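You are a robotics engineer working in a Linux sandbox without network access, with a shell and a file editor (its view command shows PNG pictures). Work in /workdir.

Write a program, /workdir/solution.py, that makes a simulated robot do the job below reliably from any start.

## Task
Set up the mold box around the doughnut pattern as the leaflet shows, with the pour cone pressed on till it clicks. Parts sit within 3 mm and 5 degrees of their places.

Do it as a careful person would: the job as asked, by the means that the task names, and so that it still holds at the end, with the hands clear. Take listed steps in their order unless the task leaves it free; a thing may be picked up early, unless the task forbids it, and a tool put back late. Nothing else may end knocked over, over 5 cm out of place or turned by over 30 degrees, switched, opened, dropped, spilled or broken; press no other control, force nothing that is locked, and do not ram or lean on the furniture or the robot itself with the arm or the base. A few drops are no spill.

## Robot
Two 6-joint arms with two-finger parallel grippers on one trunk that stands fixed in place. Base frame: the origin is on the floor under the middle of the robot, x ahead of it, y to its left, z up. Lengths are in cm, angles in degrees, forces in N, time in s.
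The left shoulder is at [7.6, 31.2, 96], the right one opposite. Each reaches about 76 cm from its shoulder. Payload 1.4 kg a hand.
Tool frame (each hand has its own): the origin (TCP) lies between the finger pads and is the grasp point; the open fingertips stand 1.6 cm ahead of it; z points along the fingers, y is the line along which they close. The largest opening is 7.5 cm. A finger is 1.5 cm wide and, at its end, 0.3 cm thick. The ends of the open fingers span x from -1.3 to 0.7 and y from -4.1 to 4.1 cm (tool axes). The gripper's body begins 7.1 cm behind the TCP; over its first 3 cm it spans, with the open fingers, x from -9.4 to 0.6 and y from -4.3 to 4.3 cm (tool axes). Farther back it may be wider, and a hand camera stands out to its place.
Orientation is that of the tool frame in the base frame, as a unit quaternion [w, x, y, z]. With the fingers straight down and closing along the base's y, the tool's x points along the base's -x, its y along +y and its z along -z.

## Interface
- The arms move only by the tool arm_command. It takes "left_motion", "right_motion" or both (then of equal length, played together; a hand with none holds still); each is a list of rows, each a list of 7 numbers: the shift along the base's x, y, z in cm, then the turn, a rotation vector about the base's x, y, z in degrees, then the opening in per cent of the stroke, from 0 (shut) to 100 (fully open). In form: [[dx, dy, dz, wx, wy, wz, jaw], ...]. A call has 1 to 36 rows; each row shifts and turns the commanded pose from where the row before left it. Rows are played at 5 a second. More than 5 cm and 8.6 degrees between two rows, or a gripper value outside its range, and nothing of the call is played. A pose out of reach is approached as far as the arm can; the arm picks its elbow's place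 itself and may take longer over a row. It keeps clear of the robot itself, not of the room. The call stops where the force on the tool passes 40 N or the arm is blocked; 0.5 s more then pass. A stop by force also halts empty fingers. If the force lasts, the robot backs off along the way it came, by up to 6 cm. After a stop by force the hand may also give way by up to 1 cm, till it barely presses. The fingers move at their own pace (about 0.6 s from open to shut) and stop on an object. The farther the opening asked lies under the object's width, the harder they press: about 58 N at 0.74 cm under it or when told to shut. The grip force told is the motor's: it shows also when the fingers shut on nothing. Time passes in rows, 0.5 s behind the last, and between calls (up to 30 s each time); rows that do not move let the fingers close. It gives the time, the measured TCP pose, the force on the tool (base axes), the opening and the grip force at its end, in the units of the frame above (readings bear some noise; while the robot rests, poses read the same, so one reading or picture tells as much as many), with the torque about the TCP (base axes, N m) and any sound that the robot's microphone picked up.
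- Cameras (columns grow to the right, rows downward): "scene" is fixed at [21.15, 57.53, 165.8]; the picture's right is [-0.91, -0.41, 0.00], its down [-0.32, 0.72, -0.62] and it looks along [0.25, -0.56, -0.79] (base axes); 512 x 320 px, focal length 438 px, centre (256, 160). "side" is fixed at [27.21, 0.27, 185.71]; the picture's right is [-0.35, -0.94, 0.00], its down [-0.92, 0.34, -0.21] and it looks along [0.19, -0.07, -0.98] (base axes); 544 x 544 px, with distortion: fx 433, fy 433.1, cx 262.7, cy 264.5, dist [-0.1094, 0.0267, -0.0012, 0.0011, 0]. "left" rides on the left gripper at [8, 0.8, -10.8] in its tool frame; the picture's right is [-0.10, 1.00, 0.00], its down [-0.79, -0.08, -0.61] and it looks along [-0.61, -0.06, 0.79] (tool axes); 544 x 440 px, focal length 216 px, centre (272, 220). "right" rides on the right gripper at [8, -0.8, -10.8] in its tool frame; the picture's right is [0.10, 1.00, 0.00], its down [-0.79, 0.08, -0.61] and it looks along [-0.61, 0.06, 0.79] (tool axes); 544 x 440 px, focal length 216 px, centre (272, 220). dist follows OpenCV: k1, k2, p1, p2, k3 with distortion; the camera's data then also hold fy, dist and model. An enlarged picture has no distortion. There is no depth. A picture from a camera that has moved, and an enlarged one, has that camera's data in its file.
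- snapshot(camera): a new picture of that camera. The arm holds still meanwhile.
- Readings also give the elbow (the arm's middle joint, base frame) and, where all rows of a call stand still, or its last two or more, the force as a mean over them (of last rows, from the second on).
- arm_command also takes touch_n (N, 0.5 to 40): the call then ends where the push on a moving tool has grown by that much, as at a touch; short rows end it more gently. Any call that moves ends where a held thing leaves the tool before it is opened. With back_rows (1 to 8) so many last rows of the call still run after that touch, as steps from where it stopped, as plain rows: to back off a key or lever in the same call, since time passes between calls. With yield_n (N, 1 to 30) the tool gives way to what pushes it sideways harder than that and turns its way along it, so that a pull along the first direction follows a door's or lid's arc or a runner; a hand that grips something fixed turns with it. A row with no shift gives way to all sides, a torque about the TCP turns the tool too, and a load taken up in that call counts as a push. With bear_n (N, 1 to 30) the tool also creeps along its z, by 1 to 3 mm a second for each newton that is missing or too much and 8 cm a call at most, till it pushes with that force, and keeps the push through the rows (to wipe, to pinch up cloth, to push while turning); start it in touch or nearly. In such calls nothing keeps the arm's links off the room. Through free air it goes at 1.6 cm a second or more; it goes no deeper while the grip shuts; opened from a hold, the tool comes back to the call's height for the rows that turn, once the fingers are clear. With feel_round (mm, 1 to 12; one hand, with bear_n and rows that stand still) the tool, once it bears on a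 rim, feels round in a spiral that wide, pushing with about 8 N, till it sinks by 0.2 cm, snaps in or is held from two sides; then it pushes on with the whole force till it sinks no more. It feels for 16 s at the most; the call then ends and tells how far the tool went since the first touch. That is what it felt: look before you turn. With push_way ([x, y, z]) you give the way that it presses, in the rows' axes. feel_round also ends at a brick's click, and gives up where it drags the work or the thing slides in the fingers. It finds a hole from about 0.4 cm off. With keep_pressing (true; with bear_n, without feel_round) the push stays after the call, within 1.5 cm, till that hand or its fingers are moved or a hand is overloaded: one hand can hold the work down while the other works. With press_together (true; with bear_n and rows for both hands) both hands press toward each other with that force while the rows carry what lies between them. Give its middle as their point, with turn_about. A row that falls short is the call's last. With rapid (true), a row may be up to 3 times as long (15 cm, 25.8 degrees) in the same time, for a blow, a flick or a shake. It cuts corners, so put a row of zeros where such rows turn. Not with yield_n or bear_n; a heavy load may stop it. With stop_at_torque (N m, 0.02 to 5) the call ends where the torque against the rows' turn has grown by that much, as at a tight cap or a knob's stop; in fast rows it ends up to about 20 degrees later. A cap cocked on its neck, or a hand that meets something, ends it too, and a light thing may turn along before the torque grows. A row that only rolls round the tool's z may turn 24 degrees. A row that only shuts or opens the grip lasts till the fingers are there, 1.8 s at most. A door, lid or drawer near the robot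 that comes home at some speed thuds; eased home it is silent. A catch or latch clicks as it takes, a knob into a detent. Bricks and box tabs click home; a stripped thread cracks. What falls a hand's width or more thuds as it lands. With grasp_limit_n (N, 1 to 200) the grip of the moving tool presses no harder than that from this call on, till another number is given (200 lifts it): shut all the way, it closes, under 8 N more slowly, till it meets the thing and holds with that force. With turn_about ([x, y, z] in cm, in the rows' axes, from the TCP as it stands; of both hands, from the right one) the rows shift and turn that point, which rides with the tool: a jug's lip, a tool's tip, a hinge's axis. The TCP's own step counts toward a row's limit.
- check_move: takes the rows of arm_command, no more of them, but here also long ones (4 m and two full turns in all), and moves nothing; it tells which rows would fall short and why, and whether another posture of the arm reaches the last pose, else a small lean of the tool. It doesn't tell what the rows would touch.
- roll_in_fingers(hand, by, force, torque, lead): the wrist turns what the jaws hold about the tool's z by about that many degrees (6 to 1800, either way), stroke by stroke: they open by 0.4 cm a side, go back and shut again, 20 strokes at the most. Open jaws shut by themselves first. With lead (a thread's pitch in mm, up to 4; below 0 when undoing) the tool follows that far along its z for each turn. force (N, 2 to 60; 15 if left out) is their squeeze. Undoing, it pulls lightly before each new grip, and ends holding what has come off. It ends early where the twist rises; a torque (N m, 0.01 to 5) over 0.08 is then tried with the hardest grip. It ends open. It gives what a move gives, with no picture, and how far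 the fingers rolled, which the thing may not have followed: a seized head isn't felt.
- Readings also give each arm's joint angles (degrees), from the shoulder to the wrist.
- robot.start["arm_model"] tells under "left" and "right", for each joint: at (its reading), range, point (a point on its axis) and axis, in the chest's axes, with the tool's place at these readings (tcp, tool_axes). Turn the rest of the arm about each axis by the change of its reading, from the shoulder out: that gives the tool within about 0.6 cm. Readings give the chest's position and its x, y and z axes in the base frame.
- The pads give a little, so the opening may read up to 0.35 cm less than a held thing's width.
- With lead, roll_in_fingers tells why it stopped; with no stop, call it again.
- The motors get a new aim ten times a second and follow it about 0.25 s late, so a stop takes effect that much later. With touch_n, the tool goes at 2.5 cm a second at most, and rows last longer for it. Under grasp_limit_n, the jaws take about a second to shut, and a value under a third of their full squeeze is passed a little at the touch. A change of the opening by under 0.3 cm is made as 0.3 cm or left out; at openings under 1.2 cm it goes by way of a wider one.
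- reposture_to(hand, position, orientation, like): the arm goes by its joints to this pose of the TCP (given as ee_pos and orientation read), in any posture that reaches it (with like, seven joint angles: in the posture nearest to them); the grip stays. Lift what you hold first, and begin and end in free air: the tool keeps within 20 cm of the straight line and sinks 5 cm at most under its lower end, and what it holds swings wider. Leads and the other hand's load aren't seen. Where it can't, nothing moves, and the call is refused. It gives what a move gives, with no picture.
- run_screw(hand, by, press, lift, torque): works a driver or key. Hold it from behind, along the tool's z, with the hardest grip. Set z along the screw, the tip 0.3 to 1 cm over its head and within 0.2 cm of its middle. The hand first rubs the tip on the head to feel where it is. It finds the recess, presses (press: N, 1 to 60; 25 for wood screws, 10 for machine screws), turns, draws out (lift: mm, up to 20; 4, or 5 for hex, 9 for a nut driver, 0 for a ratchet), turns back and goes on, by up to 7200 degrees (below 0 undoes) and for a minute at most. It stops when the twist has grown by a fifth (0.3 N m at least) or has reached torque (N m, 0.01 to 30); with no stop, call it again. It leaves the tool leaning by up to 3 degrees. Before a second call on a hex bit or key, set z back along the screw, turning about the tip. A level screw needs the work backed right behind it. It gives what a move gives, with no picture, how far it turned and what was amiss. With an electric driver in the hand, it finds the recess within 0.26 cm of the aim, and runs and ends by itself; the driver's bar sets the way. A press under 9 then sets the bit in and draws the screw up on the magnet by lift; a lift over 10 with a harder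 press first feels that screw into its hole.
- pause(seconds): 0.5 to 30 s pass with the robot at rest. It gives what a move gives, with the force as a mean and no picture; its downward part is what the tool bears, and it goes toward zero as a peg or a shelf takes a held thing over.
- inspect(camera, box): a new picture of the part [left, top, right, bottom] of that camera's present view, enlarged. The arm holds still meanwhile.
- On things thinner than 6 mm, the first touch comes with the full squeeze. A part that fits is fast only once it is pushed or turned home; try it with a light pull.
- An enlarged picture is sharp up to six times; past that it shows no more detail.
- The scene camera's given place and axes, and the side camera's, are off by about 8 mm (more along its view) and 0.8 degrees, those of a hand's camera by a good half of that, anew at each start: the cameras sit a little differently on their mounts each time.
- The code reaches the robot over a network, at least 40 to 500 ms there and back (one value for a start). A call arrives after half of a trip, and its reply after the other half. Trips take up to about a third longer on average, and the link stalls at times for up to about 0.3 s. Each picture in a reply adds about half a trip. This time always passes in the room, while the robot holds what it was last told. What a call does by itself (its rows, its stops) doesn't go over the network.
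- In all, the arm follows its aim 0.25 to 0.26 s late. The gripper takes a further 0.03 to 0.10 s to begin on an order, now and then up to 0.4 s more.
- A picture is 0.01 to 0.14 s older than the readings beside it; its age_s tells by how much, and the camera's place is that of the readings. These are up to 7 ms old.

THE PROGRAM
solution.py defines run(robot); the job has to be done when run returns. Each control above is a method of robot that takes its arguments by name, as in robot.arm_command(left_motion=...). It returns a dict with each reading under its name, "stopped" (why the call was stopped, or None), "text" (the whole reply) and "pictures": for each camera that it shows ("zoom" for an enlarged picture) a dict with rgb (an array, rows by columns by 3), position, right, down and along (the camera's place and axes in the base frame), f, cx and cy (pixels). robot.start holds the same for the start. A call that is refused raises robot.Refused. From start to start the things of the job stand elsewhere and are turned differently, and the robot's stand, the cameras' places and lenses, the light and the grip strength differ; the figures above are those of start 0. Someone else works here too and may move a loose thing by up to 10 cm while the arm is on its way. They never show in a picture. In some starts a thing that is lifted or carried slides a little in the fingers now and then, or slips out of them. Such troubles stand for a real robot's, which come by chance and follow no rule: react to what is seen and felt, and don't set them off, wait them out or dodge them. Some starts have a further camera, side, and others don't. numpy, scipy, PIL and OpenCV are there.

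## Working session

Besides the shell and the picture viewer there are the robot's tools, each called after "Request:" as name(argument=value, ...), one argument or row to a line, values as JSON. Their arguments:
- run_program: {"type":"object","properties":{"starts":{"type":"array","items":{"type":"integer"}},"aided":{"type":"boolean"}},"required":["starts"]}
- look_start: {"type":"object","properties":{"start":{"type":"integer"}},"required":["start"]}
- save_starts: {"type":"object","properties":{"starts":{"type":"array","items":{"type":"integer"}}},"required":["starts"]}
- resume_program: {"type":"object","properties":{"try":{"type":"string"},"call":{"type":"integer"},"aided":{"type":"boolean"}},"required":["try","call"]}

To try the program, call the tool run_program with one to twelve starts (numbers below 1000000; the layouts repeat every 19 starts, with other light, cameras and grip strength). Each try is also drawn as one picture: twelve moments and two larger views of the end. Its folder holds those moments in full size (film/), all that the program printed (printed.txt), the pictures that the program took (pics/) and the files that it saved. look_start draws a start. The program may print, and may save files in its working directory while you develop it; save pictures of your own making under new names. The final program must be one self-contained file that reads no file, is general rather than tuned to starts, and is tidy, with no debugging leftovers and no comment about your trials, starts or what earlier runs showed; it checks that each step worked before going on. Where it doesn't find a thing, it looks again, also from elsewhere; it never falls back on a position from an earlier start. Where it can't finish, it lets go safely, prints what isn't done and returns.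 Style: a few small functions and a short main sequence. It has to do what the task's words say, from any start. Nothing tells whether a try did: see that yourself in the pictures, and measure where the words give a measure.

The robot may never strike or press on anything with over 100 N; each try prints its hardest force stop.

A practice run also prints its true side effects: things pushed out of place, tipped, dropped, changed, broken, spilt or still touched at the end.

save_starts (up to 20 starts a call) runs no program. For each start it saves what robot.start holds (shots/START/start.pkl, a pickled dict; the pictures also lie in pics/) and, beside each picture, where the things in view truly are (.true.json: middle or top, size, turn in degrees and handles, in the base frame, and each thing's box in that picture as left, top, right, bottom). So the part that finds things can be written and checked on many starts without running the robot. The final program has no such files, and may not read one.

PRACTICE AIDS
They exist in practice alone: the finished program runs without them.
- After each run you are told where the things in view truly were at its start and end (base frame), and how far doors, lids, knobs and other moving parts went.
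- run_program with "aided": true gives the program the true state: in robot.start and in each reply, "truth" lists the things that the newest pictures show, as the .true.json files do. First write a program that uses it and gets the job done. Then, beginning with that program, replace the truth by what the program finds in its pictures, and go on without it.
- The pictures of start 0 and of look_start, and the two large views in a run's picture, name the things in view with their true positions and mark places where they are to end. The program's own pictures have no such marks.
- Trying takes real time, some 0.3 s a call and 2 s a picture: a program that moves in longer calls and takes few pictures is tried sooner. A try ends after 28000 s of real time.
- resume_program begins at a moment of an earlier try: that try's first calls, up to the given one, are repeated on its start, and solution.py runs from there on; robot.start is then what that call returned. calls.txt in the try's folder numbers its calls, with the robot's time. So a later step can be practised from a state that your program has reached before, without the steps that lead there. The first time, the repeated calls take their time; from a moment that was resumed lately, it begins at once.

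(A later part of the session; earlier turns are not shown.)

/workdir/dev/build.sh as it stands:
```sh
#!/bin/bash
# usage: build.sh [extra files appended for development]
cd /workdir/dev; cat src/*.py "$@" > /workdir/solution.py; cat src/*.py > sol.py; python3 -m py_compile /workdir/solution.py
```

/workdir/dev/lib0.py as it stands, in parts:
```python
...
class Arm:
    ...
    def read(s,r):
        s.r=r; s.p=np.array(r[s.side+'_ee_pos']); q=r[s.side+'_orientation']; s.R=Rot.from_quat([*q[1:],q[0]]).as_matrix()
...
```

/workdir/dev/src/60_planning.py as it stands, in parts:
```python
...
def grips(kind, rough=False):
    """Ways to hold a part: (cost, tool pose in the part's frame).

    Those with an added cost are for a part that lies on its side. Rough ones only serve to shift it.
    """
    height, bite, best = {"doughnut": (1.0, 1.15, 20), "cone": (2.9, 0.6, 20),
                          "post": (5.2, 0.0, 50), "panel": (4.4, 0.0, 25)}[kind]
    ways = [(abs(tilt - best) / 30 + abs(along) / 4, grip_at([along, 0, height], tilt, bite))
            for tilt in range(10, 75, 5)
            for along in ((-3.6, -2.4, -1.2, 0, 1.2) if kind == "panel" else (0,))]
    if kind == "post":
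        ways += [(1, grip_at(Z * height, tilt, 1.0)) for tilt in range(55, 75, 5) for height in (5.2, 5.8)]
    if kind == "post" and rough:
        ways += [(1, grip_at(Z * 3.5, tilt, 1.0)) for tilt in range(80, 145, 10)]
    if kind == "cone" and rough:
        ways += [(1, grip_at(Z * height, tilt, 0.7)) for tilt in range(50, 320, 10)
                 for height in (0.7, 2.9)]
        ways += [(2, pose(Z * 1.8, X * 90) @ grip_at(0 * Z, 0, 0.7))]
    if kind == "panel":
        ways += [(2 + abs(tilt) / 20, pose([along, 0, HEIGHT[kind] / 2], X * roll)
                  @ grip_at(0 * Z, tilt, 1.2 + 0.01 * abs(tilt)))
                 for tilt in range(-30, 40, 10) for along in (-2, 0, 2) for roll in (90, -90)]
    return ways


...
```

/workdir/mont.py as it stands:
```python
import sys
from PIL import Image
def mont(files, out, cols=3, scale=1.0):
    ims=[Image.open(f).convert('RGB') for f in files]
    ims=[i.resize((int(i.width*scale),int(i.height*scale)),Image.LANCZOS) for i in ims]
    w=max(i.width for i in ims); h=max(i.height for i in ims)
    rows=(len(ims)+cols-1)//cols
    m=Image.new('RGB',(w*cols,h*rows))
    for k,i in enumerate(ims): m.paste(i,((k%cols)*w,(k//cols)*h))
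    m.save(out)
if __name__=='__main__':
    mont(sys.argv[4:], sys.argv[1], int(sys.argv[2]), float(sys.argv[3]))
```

```bash
cd /workdir/dev; cat src/70*.py src/80*.py src/90*.py
```

```text
# ---------------------------------------------------------------- the bench

VIEWS = [([40, 8, 99], -5, 18), ([44, 6, 97], -25, 28), ([46, 16, 97], -70, 25),
         ([43, 24, 101], 0, 30), ([40, 36, 102], -20, 12), ([35, 24, 101], 0, 3)]
PARKING = ([29, 41, 101], -55, 15)
LOOKS = {"doughnut": ("icing", (1.4,), 1.5), "cone": ("cone", (2, 3.4), 0.7),    # colour, heights at
         "post": ("post", (0.5, 3.5, 6.5), 0.4), "panel": ("panel", (), 1.5)}    # which it shows, radius


def mirrored(arm, view):
    """A view, given for the left arm, as a tool pose of either arm."""
    (x, y, z), heading, tilt = view
    side = np.sign(arm.base[1])
    return tool_pose([x, y * side, z], heading * side, tilt)


class Bench:
    """What is known of the things on the table. The plate, as first seen, fixes the frame."""

    def __init__(self, robot):
        self.arms = [Arm(robot, side) for side in ("left", "right")]
        self.plate = None
        self.rack = Thing("rack", pose(Z * TABLE))
        self.loose = [Thing("panel", self.rack.pose @ slot) for slot in RACK_SLOTS]   # parts to be set
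        self.mounted = []                    # parts in their seats
        self.clutter = []                    # other things to keep clear of
        self.vacated = []                    # places on the table that parts were taken from
        self.tried = []                      # arms and grips that have not brought this step home

    def things(self, but=None):
        everything = [Thing("pin", self.plate.pose), self.rack, *self.mounted, *self.loose, *self.clutter]
        return [thing for thing in everything if thing is not but]

    def obstacles(self, but=None):
        return self.things(but) + [Thing("slab", self.plate.pose)]

    def screens(self, but=None):
        """The things that may hide others in a picture."""
        return [thing for thing in self.things(but) if thing.kind != "clutter"]

    def free_seats(self, kind):
        """The seats of a kind that are still empty, farthest first."""
        free = [seat for seat in self.plate.pose @ seats(kind) if not any(
            part.kind == kind and norm(part.place - seat[:3, 3]) < 1 for part in self.mounted)]
        return sorted(free, key=lambda seat: -seat[0, 3])

    def park(self, arm):
        if norm(change(arm.tool, mirrored(arm, PARKING))) > 8:
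            arm.trim = np.eye(4)
            arm.travel(mirrored(arm, PARKING))

    def partner(self, arm):
        return self.arms[self.arms[0] is arm]

    def sight(self, arm, picture):
        """Uses a picture from afar to calibrate the arm against the plate."""
        shift = None
        if arm.sightings:
            shift = self.locate(picture, [0.5] * 3 + [1.5] * 3, 12, picture.camera)
        elif seen := find_plate(picture):
            arm.grey = table_grey(picture, seen)
            arm.see_fingertips(picture)
            self.plate = self.plate or Thing("plate", pose([*seen.place[:2], TABLE + PLATE_TOP],
                                                           Z * yaw_of(seen.pose)))
            shift = self.plate.pose @ inv(seen.pose)
        if shift is not None:
            arm.sightings.append((arm.reading, shift @ picture.camera))
            arm.calibrate()

    def views(self, arm):
        """Poses to look from: high over the table, then, once the plate is known, low before it."""
        yield from (mirrored(arm, view) for view in VIEWS)
        if arm.sightings:
            way = self.plate.place - arm.base
            for swing, tilt in ((-30, 40), (30, 25)):
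                view = tool_pose(self.plate.place - 5 * way / norm(way) + 12 * Z,
                                 np.degrees(np.arctan2(way[1], way[0])) + swing, tilt)
                if arm.slack(view) > 0:
                    yield view

    def survey(self):
        """Looks the table over with both hands and finds the parts that are still to be set."""
        pictures = []
        for arm in self.arms:
            self.park(self.partner(arm))
            arm.trim, arm.jaw, looks = np.eye(4), STROKE, []
            for view in self.views(arm):
                arm.travel(view)
                arm.settle(view)
                picture = arm.look()
                looks.append((picture.data, arm.reading))
                self.sight(arm, picture)
            if len(arm.sightings) < 3:
                raise Trouble("the base plate was not found")
            pictures += [arm.picture(*look) for look in looks]
        racked = [part for part in self.loose if part.kind == "panel" and tilt_of(part.pose) < 1]
        self.loose, self.clutter = [], []
        if racked:
            self.find_rack(pictures, racked)
        for kind in HEIGHT:
            self.find_parts(pictures, kind)
        self.clutter = detect_clutter(pictures, self.obstacles())

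    def find_rack(self, pictures, panels):
        """Finds the rack by the row of panels that it should still hold."""
        row = pose(np.mean([panel.place for panel in panels], 0), Z * yaw_of(self.rack.pose))
        shape = [Solid(apply(inv(row), panel.corners())) for panel in panels]
        known = [thing for thing in self.screens() if thing is not self.rack]
        rated = [confirm(Thing("panels", pose([x, y, row[2, 3]], Z * yaw_of(row)), shape),
                         pictures, known, 1.25, range(-80, 90, 20))
                 for x, y in blobs(pictures, "panel", (3, 5.5), 3, known, 5)]
        merit, found = max(rated, key=lambda pair: pair[0], default=(0, None))
        if merit > 0.45:
            self.rack = self.rack.moved(found.pose @ inv(row))
            self.loose += [panel.moved(found.pose @ inv(row)) for panel in panels]

    def find_parts(self, pictures, kind):
        """Finds the parts of a kind that are not accounted for, standing or fallen."""
        missing = len(self.free_seats(kind)) - sum(part.kind == kind for part in self.loose)
        if missing <= 0:
            return
        colour, heights, size = LOOKS[kind]
        known, rated = self.screens(), []
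        if kind != "panel":
            rated += [confirm(Thing(kind, pose([x, y, TABLE])), pictures, known, 0.5 + size / 4,
                              (0, 30, 60) if kind == "post" else (0,))
                      for x, y in blobs(pictures, colour, heights, size, known, 3 * missing + 2)]
        if sum(merit > 0.75 for merit, _ in rated) < missing or kind == "cone":
            for height in (1, 3.2):
                guesses = [hunt(kind, x, y, pictures, known) for x, y
                           in blobs(pictures, colour, (height,), size + 0.4, known, missing + 3)]
                rated += [confirm(rested(guess, self.level(guess)), pictures, known)
                          for guess in guesses]
        for merit, part in sorted(rated, key=lambda pair: -pair[0]):
            taken = [other for other in self.loose + self.mounted if other.kind == kind]
            if merit > 0.55 and missing and all(other.distance(part.middle) > 0.6 for other in taken):
                homes = [Thing(kind, seat) for seat in self.free_seats(kind) if kind != "cone"]
                homes = [home for home in homes if norm(home.middle - part.middle) < 0.5]
                self.mounted += homes
                self.loose += [] if homes else [part]
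                missing -= 1

    def level(self, part):
        """The height over the table of what a part most likely rests on."""
        below = [*part.middle[:2], TABLE + 0.5]
        if self.rack.distance(below) < 0:
            return RACK_FLOOR if part.kind == "panel" and abs(part.pose[2, 2]) > 0.9 else RACK_TOP
        return PLATE_TOP * (Thing("slab", self.plate.pose).distance(below) < 0)

    def locate(self, picture, spread, span, pivot):
        """How the camera's believed pose must move for the plate and its parts to fit the picture."""
        riders = [part for part in self.mounted if part.kind != "doughnut"]
        hiding = [thing for thing in self.screens() if thing not in riders] + picture.hand \
            + [part for arm in self.arms for part in arm.load]
        seen = fit(picture, self.plate, spread, hiding, span, pivot, riders)
        if seen.support > (0.7 if riders else 0.8) and seen.count > 50:
            return self.plate.pose @ inv(seen.pose)
        return None

    def align(self, arm, picture, doubt=0.3):
        """Uses a picture from near the plate to trim the arm's idea of where its hand is."""
        span = max(8, 4 * doubt * picture.focal / norm(picture.eye - self.plate.place))
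        shift = self.locate(picture, [doubt] * 3 + [2.5 * doubt] * 3, span, arm.tool)
        if shift is not None:
            arm.trim, picture.camera = shift @ arm.trim, shift @ picture.camera
            picture.hand = arm.fingers()
        return shift is not None


# ---------------------------------------------------------------- choosing and taking parts

SQUEEZE = {"doughnut": 5, "cone": 200, "post": 200, "panel": 200}
STARTED = {"doughnut": (0.55, 0.55, 1.6), "cone": (0.5, 0.5, 0.75),      # offsets from the seat of a
           "post": (0.5, 0.5, 0.9), "panel": (0.8, 0.5, 5.2)}            # part that has found its way in
RESTS = {"doughnut": [(0.9, 0 * Y, [0])],        # ways to rest on the table: middle's height, turn, yaws
         "cone": [(1.8, 0 * Y, [0]), (1.43, 78.7 * Y, range(0, 360, 45))],
         "post": [(3.5, 0 * Y, [-20, 20]), (1.0, 90 * Y, range(0, 180, 30))],
         "panel": [(0.25, 90 * X, range(0, 180, 45))]}


def all_holds(bench, kind, rough=False):
    return [(arm, cost + 1.5 * sum(arm is used and norm(change(grip, old)) < 8
                                   for used, old in bench.tried), grip)
            for arm in bench.arms for cost, grip in grips(kind, rough)]


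def choose(bench, kind):
    """The part for the farthest free seat, picked so that the rest can be set too, and its plan."""
    parts, holds = [part for part in bench.loose if part.kind == kind], all_holds(bench, kind)
    if not parts:
        raise Trouble("no %s was found" % kind)
    takings = [stances(holds, kind, part.pose, STRAIGHT, bench.obstacles(part)) for part in parts]
    settings = [stances(holds, kind, seat, entries(kind), bench.obstacles())
                for seat in bench.free_seats(kind)]
    plans = [[best_transfer(holds, taking, setting) for taking in takings] for setting in settings]
    first = min(itertools.permutations(range(len(parts))), key=lambda order: sum(
        min(25 - 2 * turn, row[k].cost) for turn, (row, k) in enumerate(zip(plans, order))))[0]
    part, plan = parts[first], plans[0][first]
    if plan.cost > min(stance[0] for stance in settings[0]) + 4:
        plan = min([plan, *relays(bench, part, holds, settings[0])], key=lambda each: each.cost)
    if plan.cost == np.inf:
        raise Trouble("the %s is out of reach" % kind)
    return part, plan


def resting_places(bench, part):
    """Poses in which a part can be left in the rack or on bare table."""
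    places = bench.vacated + [part.middle[:2]] * int(part.corners()[:, 2].min() < TABLE + 0.2)
    spots = [pose([x, y, TABLE + height], Z * yaw) @ pose(turn=turn) @ pose(-Z * HEIGHT[part.kind] / 2)
             for x, y in places for height, turn, yaws in RESTS[part.kind] for yaw in yaws]
    spots += [bench.rack.pose @ slot for slot in RACK_SLOTS if part.kind == "panel"]
    return [spot for spot in spots
            if clearance(apply(raised(spot, 2), surface(part.shape, 0.5)), bench.obstacles(part)) > 0.6]


def relays(bench, part, holds, settings):
    """Plans to shift a part to a resting place from which it can go to its seat."""
    kind, obstacles = part.kind, bench.obstacles(part)
    rough = all_holds(bench, kind, rough=True)
    skews = {"post": (0, 15, -15, 30, -30), "panel": (0, 8, -8)}.get(kind, (0,))
    if kind == "post" and 45 < tilt_of(part.pose) < 135:
        skews += (45, -45)
    takings = stances(rough, kind, part.pose, STRAIGHT, obstacles, skews)
    rough, takings = ([each for each, taking in zip(table, takings) if taking[0] < np.inf]
                      for table in (rough, takings))
    for spot in resting_places(bench, part) if rough else []:
        plan = best_transfer(rough, takings, stances(rough, kind, spot, STRAIGHT, obstacles))
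        if plan.cost < np.inf:
            onward = best_transfer(holds, stances(holds, kind, spot, STRAIGHT, obstacles), settings)
            yield plan._replace(cost=plan.cost + 1 + min(onward.cost, 12))


def sighting(bench, arm, part, spread):
    """A part as the hand's camera shows it from where it is now, or None."""
    picture = arm.look()
    bench.align(arm, picture)
    seen = best_fit(arm.zoom(picture, part.corners(), 35), part, spread,
                    bench.screens(part) + picture.hand, pose(part.middle))
    return seen if seen.support > 0.55 else None


def approach(bench, arm, part, grip):
    """Brings the open fingers around a part, measuring it anew on the way."""
    tool, narrow = part.pose @ grip, width(Thing(part.kind, inv(grip)))
    rise = (part.corners() - apply(tool, 1.6 * Z)) @ (backed(tool, 1) - tool)[:3, 3]
    arm.trim = np.eye(4)
    arm.jaw = min(STROKE, narrow + 2 * max(np.arange(0.9, 1.8, 0.2), key=lambda margin: min(
        margin, clearance(apply(tool, hand_points(narrow + 2 * margin)), bench.obstacles(part)) + 0.3)))
    arm.travel(backed(tool, rise.max() + 2.5))
    for _ in range(2):
        seen = sighting(bench, arm, part, [0.6, 0.6, 0.5, 0.7, 0.7, 8])
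        if seen is None:
            bench.loose.remove(part)
            raise Trouble("the %s is not where it was" % part.kind)
        arm.trim = raised(arm.trim, part.middle[2] - seen.middle[2])
        part.pose = slid(part, seen).pose
        arm.settle(backed(part.pose @ grip, rise.max() + 1.5), 0.2)
    arm.move(part.pose @ grip, pace=1.0)
    arm.shiver([part.pose @ grip] * 8, 0.5, fade=True)


def take(bench, part, plan):
    """Picks a part up."""
    arm, grip, reach = plan.arm, plan.grip, inv(part.pose) @ plan.start @ plan.grip
    bench.park(bench.partner(arm))
    approach(bench, arm, part, reach)
    miss = change(np.eye(4), inv(arm.tool) @ part.pose @ reach)
    if norm(miss[:3]) > 1.2:
        raise Trouble("the fingers did not get to the %s" % part.kind)
    held = Thing(part.kind, changed(np.eye(4), miss * [1, 0, 1, 0, 1, 0]) @ inv(grip))
    bench.loose.remove(part)
    arm.grip(0, SQUEEZE[part.kind])
    if not 0.6 * width(held) < arm.gap < width(held) + 0.3:
        raise Trouble("the grasp missed the %s" % part.kind)
    if part.corners()[:, 2].min() < TABLE + 0.2:
        bench.vacated.append(part.middle[:2])
    arm.held = held
    arm.move(backed(arm.tool, 2.5), pace=0.8)


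def see_held(arm, picture):
    """Measures how the part lies in the fingers, where it may have slid or swung."""
    guess, fits = arm.load[0], []
    zoom = arm.zoom(picture, guess.corners(), 35)
    for swing in (0, 10, -10, 22, -22):
        swung = guess.moved(arm.tool @ pose(turn=Y * swing) @ inv(arm.tool))
        fits.append(best_fit(zoom, swung, [0.5, 0.05, 0.5, 0.3, 5, 0.3], picture.hand, arm.tool))
        if fits[-1].support > 0.72:
            break
    seen = max(fits, key=lambda found: found.support - 0.05 * (found is not fits[0]))
    if seen.support > 0.5:
        arm.held.pose = inv(arm.tool) @ seen.pose


# ---------------------------------------------------------------- setting parts

def offset_from(arm, frame):
    return apply(inv(frame), arm.load[0].place)


def take_aim(bench, arm, frame):
    """Holds the part at a pose, and measures the plate and the part from there."""
    arm.move(arm.carrying(frame))
    arm.settle(arm.carrying(frame), 0.15)
    picture = arm.look()
    bench.align(arm, picture, 0.12) or bench.align(arm, picture, 0.4)
    see_held(arm, picture)


def enter(arm, seat, stages):
    """Leads the held part through the stages; gives the last one in the base frame."""
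    stages = [(rows, seat @ frame, seat[:3, :3] @ push) for rows, frame, push in stages]
    arm.move(arm.carrying(stages[0][1]))
    arm.settle(arm.carrying(stages[0][1]))
    arm.guide(*stages, size=0.4)
    return stages[-1]


def lower(arm, stage, goal, force):
    """Lowers the held part from a stage toward a pose, step by step, as long as it follows."""
    for frame in between(stage[1], goal, int(norm(change(stage[1], goal)[:3]) / 1.3) + 1):
        arm.guide(stage, stage := (7, frame, -Z * force))
        if arm.load[0].place[2] > frame[2, 3] + 0.7:
            break


def click_home(arm, seat):
    """Presses the cone down, harder each time, till it clicks."""
    for force in (10, 15, 20, 26, 32, 38):
        arm.guide((0, seat, -Z * (force - 6)), (4, seat, -Z * force), size=0.2)
        if "snap" in arm.reply["text"] or "click" in arm.reply["text"]:
            return True
    return False


def let_go(arm):
    """Eases off, opens the fingers and draws the hand clear."""
    arm.shiver([arm.tool] * 5, 0.3, fade=True)
    arm.held = None
    arm.grip(min(STROKE, arm.gap + 1.5))
    arm.move(backed(arm.tool, 4), pace=1.0)


def put_down(bench, arm, spot):
    """Leaves the held part at a resting place."""
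    part = Thing(arm.held.kind, spot)
    arm.travel(arm.carrying(raised(spot, 3)))
    take_aim(bench, arm, raised(spot, 2))
    arm.settle(arm.carrying(raised(spot, 2)))
    lower(arm, (0, raised(spot, 2), 0 * Z), spot, 2)
    let_go(arm)
    bench.loose.append(part)


def set_in(bench, arm, seat, stages, last):
    """Brings the held part into its seat and lets go of it; each new attempt is a little aside."""
    kind, aside = arm.held.kind, None
    above = raised(seat @ stages[0][1], 1.3)
    arm.travel(raised(arm.carrying(above), 2) @ pose(-3 * Z))
    bench.align(arm, arm.look())
    for steps in (0, 1, 0, -1, 2, -2):
        take_aim(bench, arm, above)
        stage = enter(arm, seat @ pose(steps * aside) if steps else seat, stages)
        offset = offset_from(arm, seat)
        if (np.abs(offset) < STARTED[kind]).all():
            break
        aside = -np.sign(offset) * [0.2, 0.1, 0] if aside is None else aside
        arm.move(raised(arm.tool, 1.2), pace=0.5)
    else:
        raise Trouble("the %s did not go in" % kind)
    lower(arm, stage, seat @ last, {"doughnut": 0, "panel": 1.5}.get(kind, 4))
    if kind == "cone" and not click_home(arm, seat):
        raise Trouble("the cone did not click")
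    let_go(arm)


def check_seated(bench, arm, part):
    """Looks whether a part has stayed in its seat. For the cone, the click has told."""
    if part.kind != "cone":
        seen = sighting(bench, arm, part, [0.25, 0.25, 0.5, 0.7, 0.7, 1])
        if seen is None or norm(seen.middle - part.middle) > 0.45:
            raise Trouble("the %s is not in its seat" % part.kind)


def advance(bench, kind):
    """Moves one part of a kind to its seat, or at least to where it can be taken better."""
    part, plan = choose(bench, kind)
    bench.tried.append((plan.arm, plan.grip))
    take(bench, part, plan)
    if plan.stages:
        set_in(bench, plan.arm, plan.goal, plan.stages, plan.last)
        check_seated(bench, plan.arm, Thing(kind, plan.goal))
        bench.mounted.append(Thing(kind, plan.goal))
        bench.tried = []
    else:
        put_down(bench, plan.arm, plan.goal)


def withdraw(bench, arm):
    """Puts down what the hand holds, at the handiest resting place, and parks the arm."""
    if arm.held:
        part, hold = arm.load[0], [(arm, 0, inv(arm.held.pose))]
        arm.move(raised(arm.tool, 2), pace=0.6)
        rated = [stances(hold, part.kind, spot, STRAIGHT, bench.obstacles())[0]
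                 for spot in resting_places(bench, part)]
        put_down(bench, arm, min(rated, key=lambda stance: stance[0])[1])
    elif arm.gap > 0.2 and arm.jaw == 0:
        let_go(arm)
    bench.park(arm)


# ---------------------------------------------------------------- the job

def worked(step, *arguments):
    """Runs a step and tells whether it went through."""
    try:
        step(*arguments)
    except Trouble as trouble:
        print("Setback: %s." % trouble)
        return False
    return True


def assemble(bench):
    """Looks what is there and sets the remaining parts in the leaflet's order."""
    bench.survey()
    for kind in HEIGHT:
        while bench.free_seats(kind):
            if len(bench.tried) > 8:
                raise Trouble("the %s could not be set" % kind)
            advance(bench, kind)


def run(robot):
    bench = Bench(robot)
    for _ in range(10):
        done = worked(assemble, bench)
        for arm in sorted(bench.arms, key=lambda arm: arm.tool[2, 3]):
            worked(withdraw, bench, arm) or worked(withdraw, bench, arm)
        if done:
            print("The mold box is set up.")
            return
    for kind in HEIGHT:
        missing = len(seats(kind)) - sum(part.kind == kind for part in bench.mounted)
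        if missing:
            print("Not done: %d x %s still to be set." % (missing, kind))
```

```bash
cd /workdir/dev; for f in debug.py m1.py m2.py ck.sh t26.py t27.py off.py; do echo "#### $f"; cat $f; done
```

```text
#### debug.py
import pickle, time, os
np.set_printoptions(precision=2,suppress=True,linewidth=200)
_fit=fit; DBG={'n':0,'on':True}
def overlay(pic,things,others=()):
    im=np.clip(pic.rgb*130,0,255).astype(np.uint8)
    for k,t in enumerate(things):
        P,N=outline(pic,t,[o for o in others if o is not t])
        for u in pic.project(P): cv2.circle(im,tuple(int(v) for v in np.round(u*16)),10,((255,0,0),(0,255,0))[k%2],-1,cv2.LINE_AA,4)
    return im
def fit(picture,thing,spread,others=(),span=12,pivot=None,riders=()):
    r=_fit(picture,thing,spread,others,span,pivot,riders)
    if DBG['on']:
        DBG['n']+=1; os.makedirs('fits',exist_ok=True); name='fits/%03d_%s'%(DBG['n'],thing.kind)
        G=[r]+[t.moved(r.pose@inv(thing.pose)) for t in riders]; im=overlay(picture,G,list(others)+G); cv2.putText(im,'%d %s %.2f %d'%(DBG['n'],thing.kind,r.support,r.count),(4,18),0,0.6,(255,255,0),2)
        cv2.imwrite(name+'.jpg',im[...,::-1],[1,92])
        P=thing.pose if pivot is None else pivot
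        if DBG.get('all'): print('  fit',DBG['n'],thing.kind,'%.2f'%r.support,int(r.count),'sw %.1f'%r.swell,change(np.eye(4),inv(P)@r.pose@inv(thing.pose)@P))
    return r
def quiet(f):
    def g(*a,**k):
        was=DBG['on']; DBG['on']=False
        try: return f(*a,**k)
        finally: DBG['on']=was
    return g
Bench.survey=quiet(Bench.survey)
def showplan(p):
    c,a,g,s,e=p
    return 'NONE' if a is None else f"{a.side} cost {c:.1f} tilt {180-tilt_of(g):.0f} along {g[0,3]:.1f} heading {yaw_of(s):.0f}>{yaw_of(e):.0f}"
def tail(arm): 
    t=arm.reply['text']; i=t.find('clock'); return t[:i][:300].replace('\n',' ')
class Proxy:
    def __init__(s,r,n=0): s.r=r; s.n=n; s.start=r.start; s.Refused=r.Refused; s.log=open('replies.txt','w')
    def __getattr__(s,k):
        def f(**a):
            s.n+=1; x=getattr(s.r,k)(**a)
            if k not in('snapshot','inspect'): s.log.write(f'--- {s.n} {k}\n'+x['text']+'\n'); s.log.flush()
            return x
        return f
def checkpoint(b,name,**extra):
    T=lambda L:[(t.kind,t.pose) for t in L]
    d=dict(plate=b.plate.pose,loose=T(b.loose),mounted=T(b.mounted),fixtures=T([b.rack]+b.clutter),vacated=b.vacated,extra=extra,n=b.arms[0].robot.n,
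           arms=[{k:((v.kind,v.pose) if k=='held' and v else v) for k,v in a.__dict__.items() if k not in('robot','reply')} for a in b.arms])
    pickle.dump(d,open(f'ck_{name}.pkl','wb')); None
def restore(robot,blob):
    import base64; d=pickle.loads(base64.b64decode(blob)); b=Bench.__new__(Bench); robot.n=d['n']
    b.plate=Thing('plate',d['plate']); b.arms=[]
    for k in('loose','mounted','fixtures'): setattr(b,k,[Thing(*t) for t in d[k]])
    b.rack,*b.clutter=b.fixtures
    b.tried=[]; b.vacated=d.get('vacated',[])
    if 'vacated' not in d: b.mounted=[t.moved(b.plate.pose) for t in b.mounted]
    for f in d['arms']:
        a=Arm.__new__(Arm); a.sag=np.zeros(6); a.held=None; a.__dict__.update(f); a.robot=robot; a.held=a.held and Thing(*a.held); b.arms.append(a)
    return b,d['extra']
def tail(arm):
    return ' '.join(l for l in arm.reply['text'].split('\n') if not l.startswith(('left','right','chest','clock')))[:330]
_send=Arm.send; SENDS=[]
def send(s,*a,**k):
    r=_send(s,*a,**k); SENDS.append((s.side,s.base,s.aim,s.reading,s.force,np.array(s.reply[s.side+'_wrist_torque']),s.reply[s.side+'_joint angles'],s.sag.copy())); pickle.dump(SENDS,open('sends.pkl','wb')); return r
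Arm.send=send

_best_fit=best_fit
def best_fit(picture,thing,spread,others,pivot=None):
    was=DBG['on']; DBG['on']=False; r=_best_fit(picture,thing,spread,others,pivot); DBG['on']=was
    DBG['n']+=1; os.makedirs('fits',exist_ok=True); name='fits/%03d_%s'%(DBG['n'],thing.kind)
    im=overlay(picture,[r],others); cv2.putText(im,'%d %s %.2f %d'%(DBG['n'],thing.kind,r.support,r.count),(4,18),0,0.6,(255,255,0),2); cv2.imwrite(name+'.jpg',im[...,::-1],[1,90])
    P=thing.pose if pivot is None else pivot; d=change(np.eye(4),inv(P)@r.pose@inv(thing.pose)@P)
    if DBG.get('all'): print('  bfit',DBG['n'],thing.kind,'held' if pivot is not None else '','%.2f'%r.support,int(r.count),d.round(1))
    pickle.dump((picture.data,picture.camera,picture.data['rgb'][5,5]/picture.rgb[5,5],(thing.kind,thing.pose),spread,[(o.kind,o.pose) for o in others],pivot),open(name+'.pkl','wb'))
    return r
def log(*a):
    print(*a,file=open('log.txt','a'))
    if DBG.get('loud'): print(*a)
#### m1.py
_advance=advance
def advance(b,kind):
    checkpoint(b,'%d'%b.arms[0].robot.n)
    try: _advance(b,kind)
    except Trouble as e:
        print('#%d'%b.arms[0].robot.n,end=' '); log('TROUBLE',b.arms[0].robot.n,e); checkpoint(b,'t%d'%b.arms[0].robot.n); raise
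_survey=Bench.survey; SKIP=[]
def survey(b):
    if SKIP: SKIP.pop(); return
    DBG['surveys']=DBG.get('surveys',0)+1
    if DBG['surveys']>DBG.get('max',4): raise SystemExit
    if b.plate: checkpoint(b,'s%d'%b.arms[0].robot.n)
    _survey(b); log('survey',len(b.loose),len(b.mounted),[(t.kind,t.middle.round(1),round(tilt_of(t.pose))) for t in b.loose if 1<tilt_of(t.pose)<179])
Bench.survey=survey
_Bench=Bench; _run=run
def run(robot):
    global Bench
    robot=Proxy(robot)
    if 'BLOB' in globals():
        b,x=restore(robot,BLOB); Bench=lambda r:b
        if not BLOBNAME.startswith(('t','s')): SKIP.append(1)
    try: _run(robot)
    except SystemExit: print('dev stop')
#### m2.py
def showplan(p):
    if p.cost>99: return 'NONE'
    return f"{p.arm.side[0]}{p.cost:.1f} t{180-tilt_of(p.grip):.0f} a{p.grip[0,3]:.0f} h{yaw_of(p.start@p.grip@pose(turn=Y*180)):.0f}>{yaw_of(p.goal@p.grip@pose(turn=Y*180)):.0f} {p.start[:2,3].round(0)}>{p.goal[:2,3].round(0)}"+(' L%.0f'%tilt_of(p.last) if tilt_of(p.last)>1 else '')+('' if p.stages else ' RELAY')
_choose=choose
def choose(b,kind):
    r=_choose(b,kind); log('#%d'%b.arms[0].robot.n,kind,showplan(r[1])); return r
_enter=enter
def enter(arm,seat,stages):
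    r=_enter(arm,seat,stages); o=offset_from(arm,seat); k=arm.held.kind
    if True: log('  entered',o,(abs(o)<STARTED[k]).all())
    return r
_let_go=let_go
def let_go(arm):
    if DBG.get('enter'): print('  letgo z %.2f'%arm.load[0].place[2],arm.force.round(0))
    _let_go(arm)
_sighting=sighting
def sighting(b,arm,part,spread):
    r=_sighting(b,arm,part,spread); log('  seated' if spread[0]<.3 else '  seen',None if r is None else ((r.middle-part.middle).round(2),'%.2f'%r.support)); return r
#### ck.sh
#!/bin/bash
# usage: ck.sh runfolder name -> blob.py
echo "BLOBNAME='$2'; BLOB='$(base64 -w0 /workdir/runs/$1/ck_$2.pkl)'" > /workdir/dev/blob.py
python3 -c "import pickle;print('call',pickle.load(open('/workdir/runs/$1/ck_$2.pkl','rb'))['n'])"
#### t26.py
from t17 import *
def go(a):
    n,k,mode=a; R=np.random.default_rng(n*7+len(k)); t0=time.time(); b=bench(n)
    for kk in HEIGHT:
        if kk==k: break
        for p in [p for p in b.loose if p.kind==kk]: b.loose.remove(p); b.vacated.append(p.place[:2]); b.mounted.append(Thing(kk,b.free_seats(kk)[0]))
    parts=[p for p in b.loose if p.kind==k]; p=parts[R.integers(len(parts))]; b.loose.remove(p)
    if k!='panel': b.vacated.append(p.place[:2])
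    h,turn,_=RESTS[k][-1] if mode=='lie' else (1.8,180*Y,0)
    for i in range(200):
        xy=p.place[:2]+R.normal(size=2)*(3+i*.1); q=Thing(k,pose([*xy,74+h],Z*R.uniform(0,360))@pose(turn=turn)@pose(-Z*HEIGHT[k]/2))
        if min(o.distance(apply(q.pose,surface(q.shape,.5))).min() for o in b.obstacles())>.3 and xy[0]>28: break
    b.loose.append(q)
    return f'{n} {k} at {xy.round(0)} axis {q.pose[:2,2].round(1)}'+play(b,k,9)+f' {time.time()-t0:.0f}s'
if __name__=='__main__':
    for t in Pool(2).imap(go,[(n,sys.argv[1],sys.argv[2]) for n in ([int(a) for a in sys.argv[3:]] or range(19))]): print(t.replace('\n    '+sys.argv[1],' |').replace('\n',' '))
#### t27.py
from t17 import *
b=bench(14); a=b.arms[1]; print(a.base)
for head in (22,40,62,77,92):
    print(head,[round(float(a.slack(tool_pose([64,-6,75.8],head,t))),1) for t in (0,10,20,30,40,50)],[round(float(clearance(apply(grip_at([64,-6,75],t,1.0),hand_points(7.5)),[])),1) for t in (0,10,20,30,40,50)])
#### off.py
import pickle, numpy as np, cv2, json, glob, time
from sol import *
np.set_printoptions(precision=2,suppress=True,linewidth=200)
class Fake:
    def __init__(s,start): s.start=start; s.next=None
    def snapshot(s,camera): return {'pictures':{camera:s.next}}
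def survey(n):
    st,log=pickle.load(open(f'/workdir/runs/007_start{n}/log.pkl','rb')); return Fake(st),log
def truth(n):
    out={}
    for f in glob.glob(f'/workdir/shots/{n}/pics/*.true.json'):
        d=json.load(open(f)); d=d if isinstance(d,list) else d.get('things',d)
        for t in d: out[(t['name'],tuple(t.get('middle',t.get('top'))))]=t
    return list(out.values())
def draw(pic,things,others=(),scale=1,cols=((255,0,0),(0,255,0),(255,255,0),(0,255,255))):
    im=np.clip(pic.rgb*130,0,255).astype(np.uint8)
    im=cv2.resize(im,None,fx=scale,fy=scale,interpolation=cv2.INTER_CUBIC)
    for k,t in enumerate(things):
        P,N=outline(pic,t,others)
        for u in (pic.project(P)+.5)*scale-.5: cv2.circle(im,tuple(int(v) for v in np.round(u*16)),10,cols[k%len(cols)],-1,cv2.LINE_AA,4)
    return im
def sheet(ims,name,cols=4,size=None):
    if size: ims=[cv2.resize(i,size,interpolation=cv2.INTER_AREA) for i in ims]
    h=max(i.shape[0] for i in ims); w=max(i.shape[1] for i in ims)
    M=np.zeros((h*((len(ims)+cols-1)//cols),w*cols,3),np.uint8)
    for k,i in enumerate(ims): M[k//cols*h:k//cols*h+i.shape[0],k%cols*w:k%cols*w+i.shape[1]]=i
    cv2.imwrite('/workdir/pics/'+name+'.png',M[...,::-1])
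def truth(n):
    out={}
    for f in glob.glob(f'/workdir/shots/{n}/pics/*.true.json'):
        for t in json.load(open(f))['things']: out[(t['name'],tuple(t['centre']))]=t
    return list(out.values())
Fake.inspect=lambda s,camera,box:{'pictures':{'zoom':s.zoom}}
PLATES={0:(52.8,5.5),1:(47.8,.5),2:(47.8,-9.5),3:(47.8,.5),4:(47.8,-9.5),5:(47.8,.5),6:(57.8,.5),7:(47.8,5.5),8:(52.8,5.5),9:(47.8,5.5),10:(52.8,5.5),11:(47.8,10.5),12:(47.8,.5),13:(52.8,5.5),14:(52.8,5.5),15:(52.8,10.5),16:(47.8,.5),17:(52.8,5.5),18:(57.8,-9.5)}
def world(n):
    K={'doughnut pattern':'doughnut','pour cone':'cone','corner post':'post','mold panel':'panel'}
    L=[Thing(K[t['name']],pose(np.array(t['centre'])-Z*HEIGHT[K[t['name']]]/2,Z*t['yaw'])) for t in truth(n) if t['name'] in K]
    P=[t for t in L if t.kind=='panel']
    rack=Thing('rack',pose([*np.mean([p.place for p in P],0)[:2],74],Z*yaw_of(P[0].pose)))
    R=Fake(pickle.load(open(f'/workdir/shots/{n}/start.pkl','rb')))
    return pose([*PLATES[n],76.2]),L,rack,[Arm(R,s) for s in('left','right')]
import os, sol
class Replay:
    """Serves the pictures of a run in order, from a call number on."""
    def __init__(s,run,first=1):
        s.dir=f'/workdir/runs/{run}/pics/'; n=int(run.split('start')[1])%19
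        s.start=pickle.load(open(f'/workdir/shots/{n}/start.pkl','rb'))
        s.files=[f[:-5] for f in sorted(os.listdir(s.dir)) if f.endswith('.json') and 'true' not in f and int(f.split('_')[0])>=first]
    def serve(s,name):
        while not s.files[0].endswith(name): s.files.pop(0)
        f=s.files.pop(0); d=json.load(open(s.dir+f+'.json')); d['rgb']=cv2.imread(s.dir+f+'.png')[...,::-1].copy(); return {'pictures':{name:d}}
    def snapshot(s,camera): return s.serve(camera)
    def inspect(s,camera,box): return s.serve('zoom')
def replay(run):
    sol.Arm.travel=sol.Arm.settle=lambda *a,**k:None
    return Bench(Replay(run))
```

```bash
cd /workdir/dev; python3 - <<'E'
import re
p='src/60_planning.py'; s=open(p).read()
s=s.replace("for tilt in range(80, 145, 10)]","for tilt in (90, 100, 110, 120, 128, 135)]")
open(p,'w').write(s)
p='src/80_handling.py'; s=open(p).read()
s=s.replace("skews += (45, -45)","skews += (45, -45, 58, -58)")
open(p,'w').write(s)
E
./build.sh; cat t17.py; export OMP_NUM_THREADS=1; time python3 t26.py post lie 14 6 18 0 | cut -c1-300
```

```text
from off import *
import sys
from multiprocessing import Pool
exec(open('m2.py').read().split('_choose')[0])
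def bench(n):
    plate,L,rack,arms=world(n); b=Bench.__new__(Bench); b.plate=Thing('plate',plate); b.arms=arms; b.loose=L; b.mounted=[]; b.rack=rack; b.clutter=[]; b.tried=[]; b.vacated=[]; return b
def play(b,k,limit=4,every=False):
    txt=''; n=0
    while b.free_seats(k) and n<9:
        n+=1
        try: part,p=choose(b,k)
        except Trouble as e: return txt+'\n    FAIL '+str(e)
        b.loose.remove(part); (b.mounted if p.stages else b.loose).append(Thing(k,p.goal))
        if part.corners()[:,2].min()<74.2: b.vacated.append(part.middle[:2])
        if p.cost>limit or not p.stages or 1<tilt_of(part.pose)<179: txt+='\n    '+k+' '+showplan(p)+' tilt %.0f>%.0f'%(tilt_of(part.pose),tilt_of(p.goal))
    return txt+('\n    LOOP' if n>=9 else '')
def go(n):
    t0=time.time(); b=bench(n); txt=f'{n} {PLATES[n]}'
    for k in ('doughnut','cone','post','panel'): txt+=play(b,k)
    return txt+f' {time.time()-t0:.0f}s'
if __name__=='__main__':
    for t in Pool(2).map(go,[int(a) for a in sys.argv[1:]] or range(19)): print(t)
14 post at [64. -6.] axis [-0.3  1. ] | r9.6 t135 a-1 h62>70 [63. -9.]>[ 41. -32.] RELAY tilt 90>180 10s
6 post at [ 50. -24.] axis [-0.7 -0.7] | r4.6 t135 a-1 h44>110 [ 47. -26.]>[ 45. -12.] RELAY tilt 90>180 10s
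18 post at [67.  2.] axis [-0.8  0.6]     FAIL the post is out of reach 6s
0 post at [55. -9.] axis [0.9 0.5] | l4.5 t55 a-1 h-32>-20 [66.  3.]>[50. 17.] RELAY tilt 0>0 | r4.4 t135 a-1 h29>-70 [ 52. -10.]>[ 43. -25.] RELAY tilt 90>180 16s
real	0m27.140s
user	0m43.700s
sys	0m0.054s
```

```bash
cd /workdir/dev; ./ck.sh 035_start41 t174; ./build.sh debug.py m2.py blob.py m1.py; cat ../runs/035_start41/log.txt | tail -20
```

```text
call 174
#75 doughnut r1.7 t20 a-0 h0>41 [ 36. -34.]>[47. -1.]
  entered [-0.21 -0.05  0.45] True
#99 cone r0.1 t20 a-0 h0>41 [ 54. -31.]>[47. -1.]
  entered [ 0.3  -0.19  0.92] False
  entered [-0.05  0.06  0.48] True
#137 post l0.4 t50 a0 h-37>-4 [ 35. -14.]>[53.  4.]
  entered [-0.12  0.17  0.63] True
#163 post r0.5 t50 a0 h-30>-4 [ 47. -34.]>[52. -8.]
#245 post r0.6 t50 a0 h41>-4 [ 48. -25.]>[52. -8.]
  entered [-0.21  0.16  0.38] True
#267 post r0.6 t50 a0 h-5>86 [ 43. -15.]>[41.  5.]
  entered [0.05 0.24 0.62] True
```

Request:
resume_program(
  try="035_start41",
  call=174,
)

```text
start 41: the program ran to its end; ended at 1248 s after 313 calls; force stops 0; side effects: none; picture: runs/039_start41/film.png
truly, at the start (base frame, cm): doughnut pattern middle [40.2, -33.2, 74.9], turned 97.0 degrees; corner post middle [36.5, -12.5, 77.5], turned 146.0 degrees; corner post middle [50.8, -23.2, 77.5], turned 47.0 degrees; corner post middle [44.3, -13.5, 77.5], turned 179.0 degrees; corner post middle [50.4, -31.8, 77.5], turned -25.0 degrees; mold panel middle [51.7, 27.4, 77.3], turned 12.0 degrees; mold panel middle [52.4, 23.9, 77.3], turned 12.0 degrees; mold panel middle [53.2, 20.4, 77.3], turned 12.0 degrees; mold panel middle [53.9, 16.9, 77.3], turned 12.0 degrees; pour cone middle [56.8, -28.2, 75.8],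 turned -119.0 degrees; letter c block middle [36.8, -48.5, 75.6], turned -90.0 degrees; display sign middle [44.8, 56.2, 83.5], turned 180.0 degrees; letter a block middle [36.8, -41.0, 75.6], turned -90.0 degrees; letter t block middle [45.3, -48.5, 75.6], turned -90.0 degrees; sign rest middle [44.8, 56.5, 75.0], turned -90.0 degrees; letter m block middle [45.3, -41.0, 75.6], turned -90.0 degrees
truly, at the end (base frame, cm): doughnut pattern middle [47.8, 0.6, 77.1], turned 137.0 degrees; corner post middle [53.8, 6.5, 78.3], turned 180.0 degrees; corner post middle [53.8, -5.5, 78.3], turned -1.0 degrees; corner post middle [41.8, 6.5, 78.3], turned -90.0 degrees; corner post middle [41.8, -5.5, 78.3], turned -90.0 degrees; mold panel middle [53.8, 0.6, 79.0], turned -90.0 degrees; mold panel middle [41.8, 0.5, 79.0], turned -90.0 degrees; mold panel middle [47.8, -5.5, 79.0], turned 0.0 degrees; mold panel middle [47.8, 6.5, 79.0], turned -1.0 degrees; pour cone middle [47.8, 0.5, 79.8], turned -78.0 degrees; letter a block middle [36.8, -41.0, 75.6], turned -90.0 degrees; letter c block middle [36.8, -48.5, 75.6], turned -90.0 degrees; letter m block middle [45.3, -41.0, 75.6], turned -90.0 degrees; display sign middle [44.8, 56.2, 83.5], turned 180.0 degrees; letter t block middle [45.3, -48.5, 75.6], turned -90.0 degrees; brass thumb nut middle [53.8, -46.0, 74.7], turned 180.0 degrees
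The mold box is set up.
```

```bash
cd /workdir/runs/039_start41; cat log.txt; cat printed.txt | head; ls
```

```text
survey 7 3 [('post', array([ 42.9, -31.5,  75. ]), 90)]
#241 post r0.6 t50 a0 h41>-4 [ 48. -25.]>[52. -8.]
  seen (array([-0.19,  0.29,  0.03]), '0.91')
  seen (array([-0.02, -0.06,  0.09]), '0.86')
  entered [-0.23  0.2   0.48] True
  seated (array([-0.  , -0.01,  0.03]), '0.65')
#270 post r0.6 t50 a0 h-5>86 [ 43. -15.]>[41.  5.]
  seen (array([-0.13,  0.05,  0.06]), '0.84')
  seen (array([0.02, 0.  , 0.06]), '0.74')
  entered [0.06 0.21 0.57] True
  seated (array([-0.03, -0.01, -0.06]), '0.58')
#298 post r4.7 t135 a-1 h-38>-70 [ 40. -29.]>[ 42. -15.] RELAY
  seen (array([-0.14, -0.06, -0.03]), '0.91')
  seen (array([-0.03,  0.19,  0.05]), '0.90')
#324 post r0.3 t50 a0 h20>-4 [ 42. -15.]>[40. -7.]
  seen (array([ 0.31, -0.12,  0.1 ]), '0.78')
  seen (array([0.11, 0.06, 0.05]), '0.81')
  entered [-0.15  0.14  0.47] True
  seated (array([-0.01, -0.02, -0.04]), '0.62')
#354 panel l1.1 t35 a0 h7>-94 [53. 25.]>[53. -2.]
  seen (array([-0.48,  0.35, -0.11]), '0.98')
  seen (array([0.  , 0.06, 0.03]), '0.92')
  entered [-0.28  0.01  4.69] True
  seated (array([0.06, 0.01, 0.01]), '0.91')
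#386 panel l0.5 t25 a0 h7>-4 [54. 14.]>[47.  5.]
  seen (array([-0.2 ,  0.32,  0.02]), '0.92')
  seen (array([ 0., -0., -0.]), '0.96')
  entered [-0.36  0.18  4.85] True
  seated (array([-0.01, -0.04, -0.01]), '0.84')
#419 panel l0.6 t25 a0 h7>-4 [54. 18.]>[46. -7.]
  seen (array([-0.13,  0.31, -0.02]), '0.93')
  seen (array([-0.01,  0.  , -0.  ]), '0.94')
  entered [-0.24  0.24  4.71] True
  seated (array([0.01, 0.01, 0.02]), '0.88')
#452 panel l0.5 t25 a0 h7>-94 [53. 22.]>[41. -1.]
  seen (array([-0.4 ,  0.36, -0.1 ]), '0.96')
  seen (array([-0.03,  0.1 , -0.02]), '0.91')
  entered [-0.22 -0.29  4.79] True
  seated (array([0.04, 0.02, 0.09]), '0.88')
The mold box is set up.
calls.txt
ck_241.pkl
ck_270.pkl
ck_298.pkl
ck_324.pkl
ck_354.pkl
ck_386.pkl
ck_419.pkl
ck_452.pkl
ck_s174.pkl
film
film.png
fits
log.txt
pics
printed.txt
replies.txt
sends.pkl
solution.py
```

View /workdir/runs/039_start41/film.png

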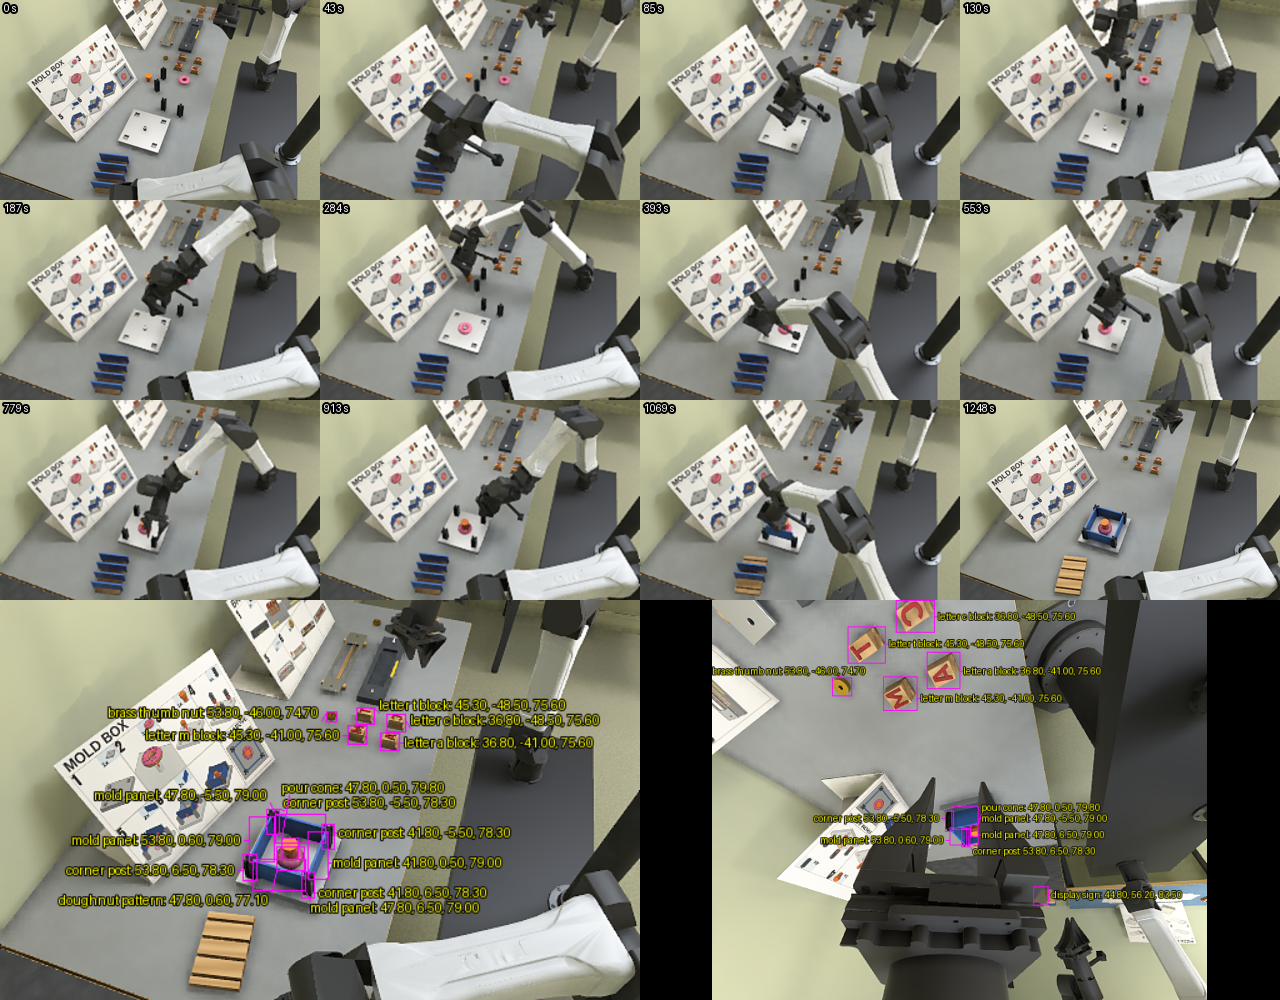

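```bash
cd /workdir/runs/039_start41; ls fits | grep jpg | tr '\n' ' '; 
```

```text
001_plate.jpg 002_post.jpg 003_plate.jpg 004_post.jpg 005_plate.jpg 006_plate.jpg 007_post.jpg 008_plate.jpg 009_post.jpg 010_plate.jpg 011_post.jpg 012_plate.jpg 013_post.jpg 014_plate.jpg 015_plate.jpg 016_post.jpg 017_plate.jpg 018_post.jpg 019_plate.jpg 020_post.jpg 021_plate.jpg 022_post.jpg 023_plate.jpg 024_post.jpg 025_post.jpg 026_post.jpg 027_post.jpg 028_post.jpg 029_plate.jpg 030_post.jpg 031_plate.jpg 032_post.jpg 033_plate.jpg 034_plate.jpg 035_post.jpg 036_plate.jpg 037_post.jpg 038_plate.jpg 039_panel.jpg 040_plate.jpg 041_panel.jpg 042_plate.jpg 043_plate.jpg 044_panel.jpg 045_plate.jpg 046_panel.jpg 047_plate.jpg 048_panel.jpg 049_plate.jpg 050_panel.jpg 051_plate.jpg 052_plate.jpg 053_panel.jpg 054_plate.jpg 055_panel.jpg 056_plate.jpg 057_panel.jpg 058_plate.jpg 059_panel.jpg 060_plate.jpg 061_plate.jpg 062_panel.jpg 063_plate.jpg 064_panel.jpg 065_plate.jpg 066_panel.jpg 067_plate.jpg 068_panel.jpg 069_plate.jpg 070_plate.jpg 071_panel.jpg 072_plate.jpg 073_panel.jpg 
```

```bash
cd /workdir/runs/039_start41/fits; python3 /workdir/mont.py /workdir/pics/m.png 3 0.8 009_post.jpg 018_post.jpg 037_post.jpg 022_post.jpg 028_post.jpg 073_panel.jpg
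```

```text
(no output)
```

View /workdir/pics/m.png

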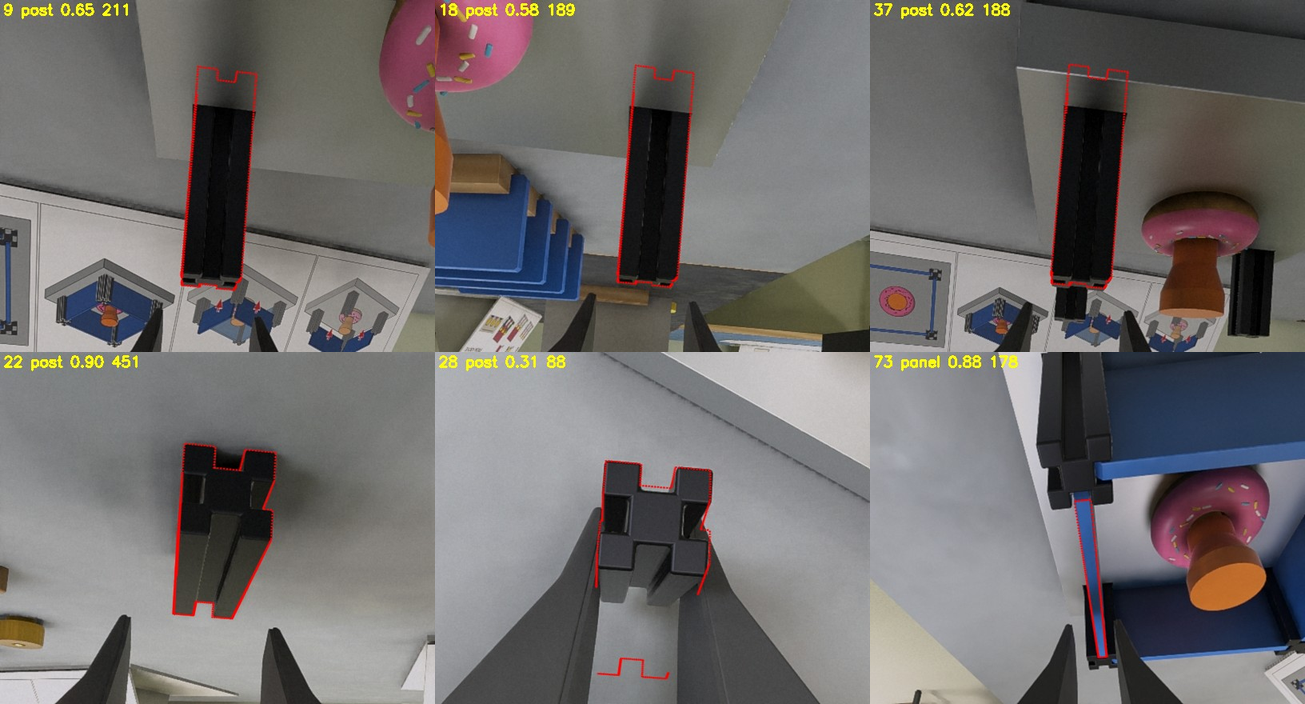

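```bash
cd /workdir/runs/039_start41/fits; python3 /workdir/mont.py /workdir/pics/m.png 3 0.8 024_post.jpg 025_post.jpg 026_post.jpg 027_post.jpg 030_post.jpg 035_post.jpg
```

```text
(no output)
```

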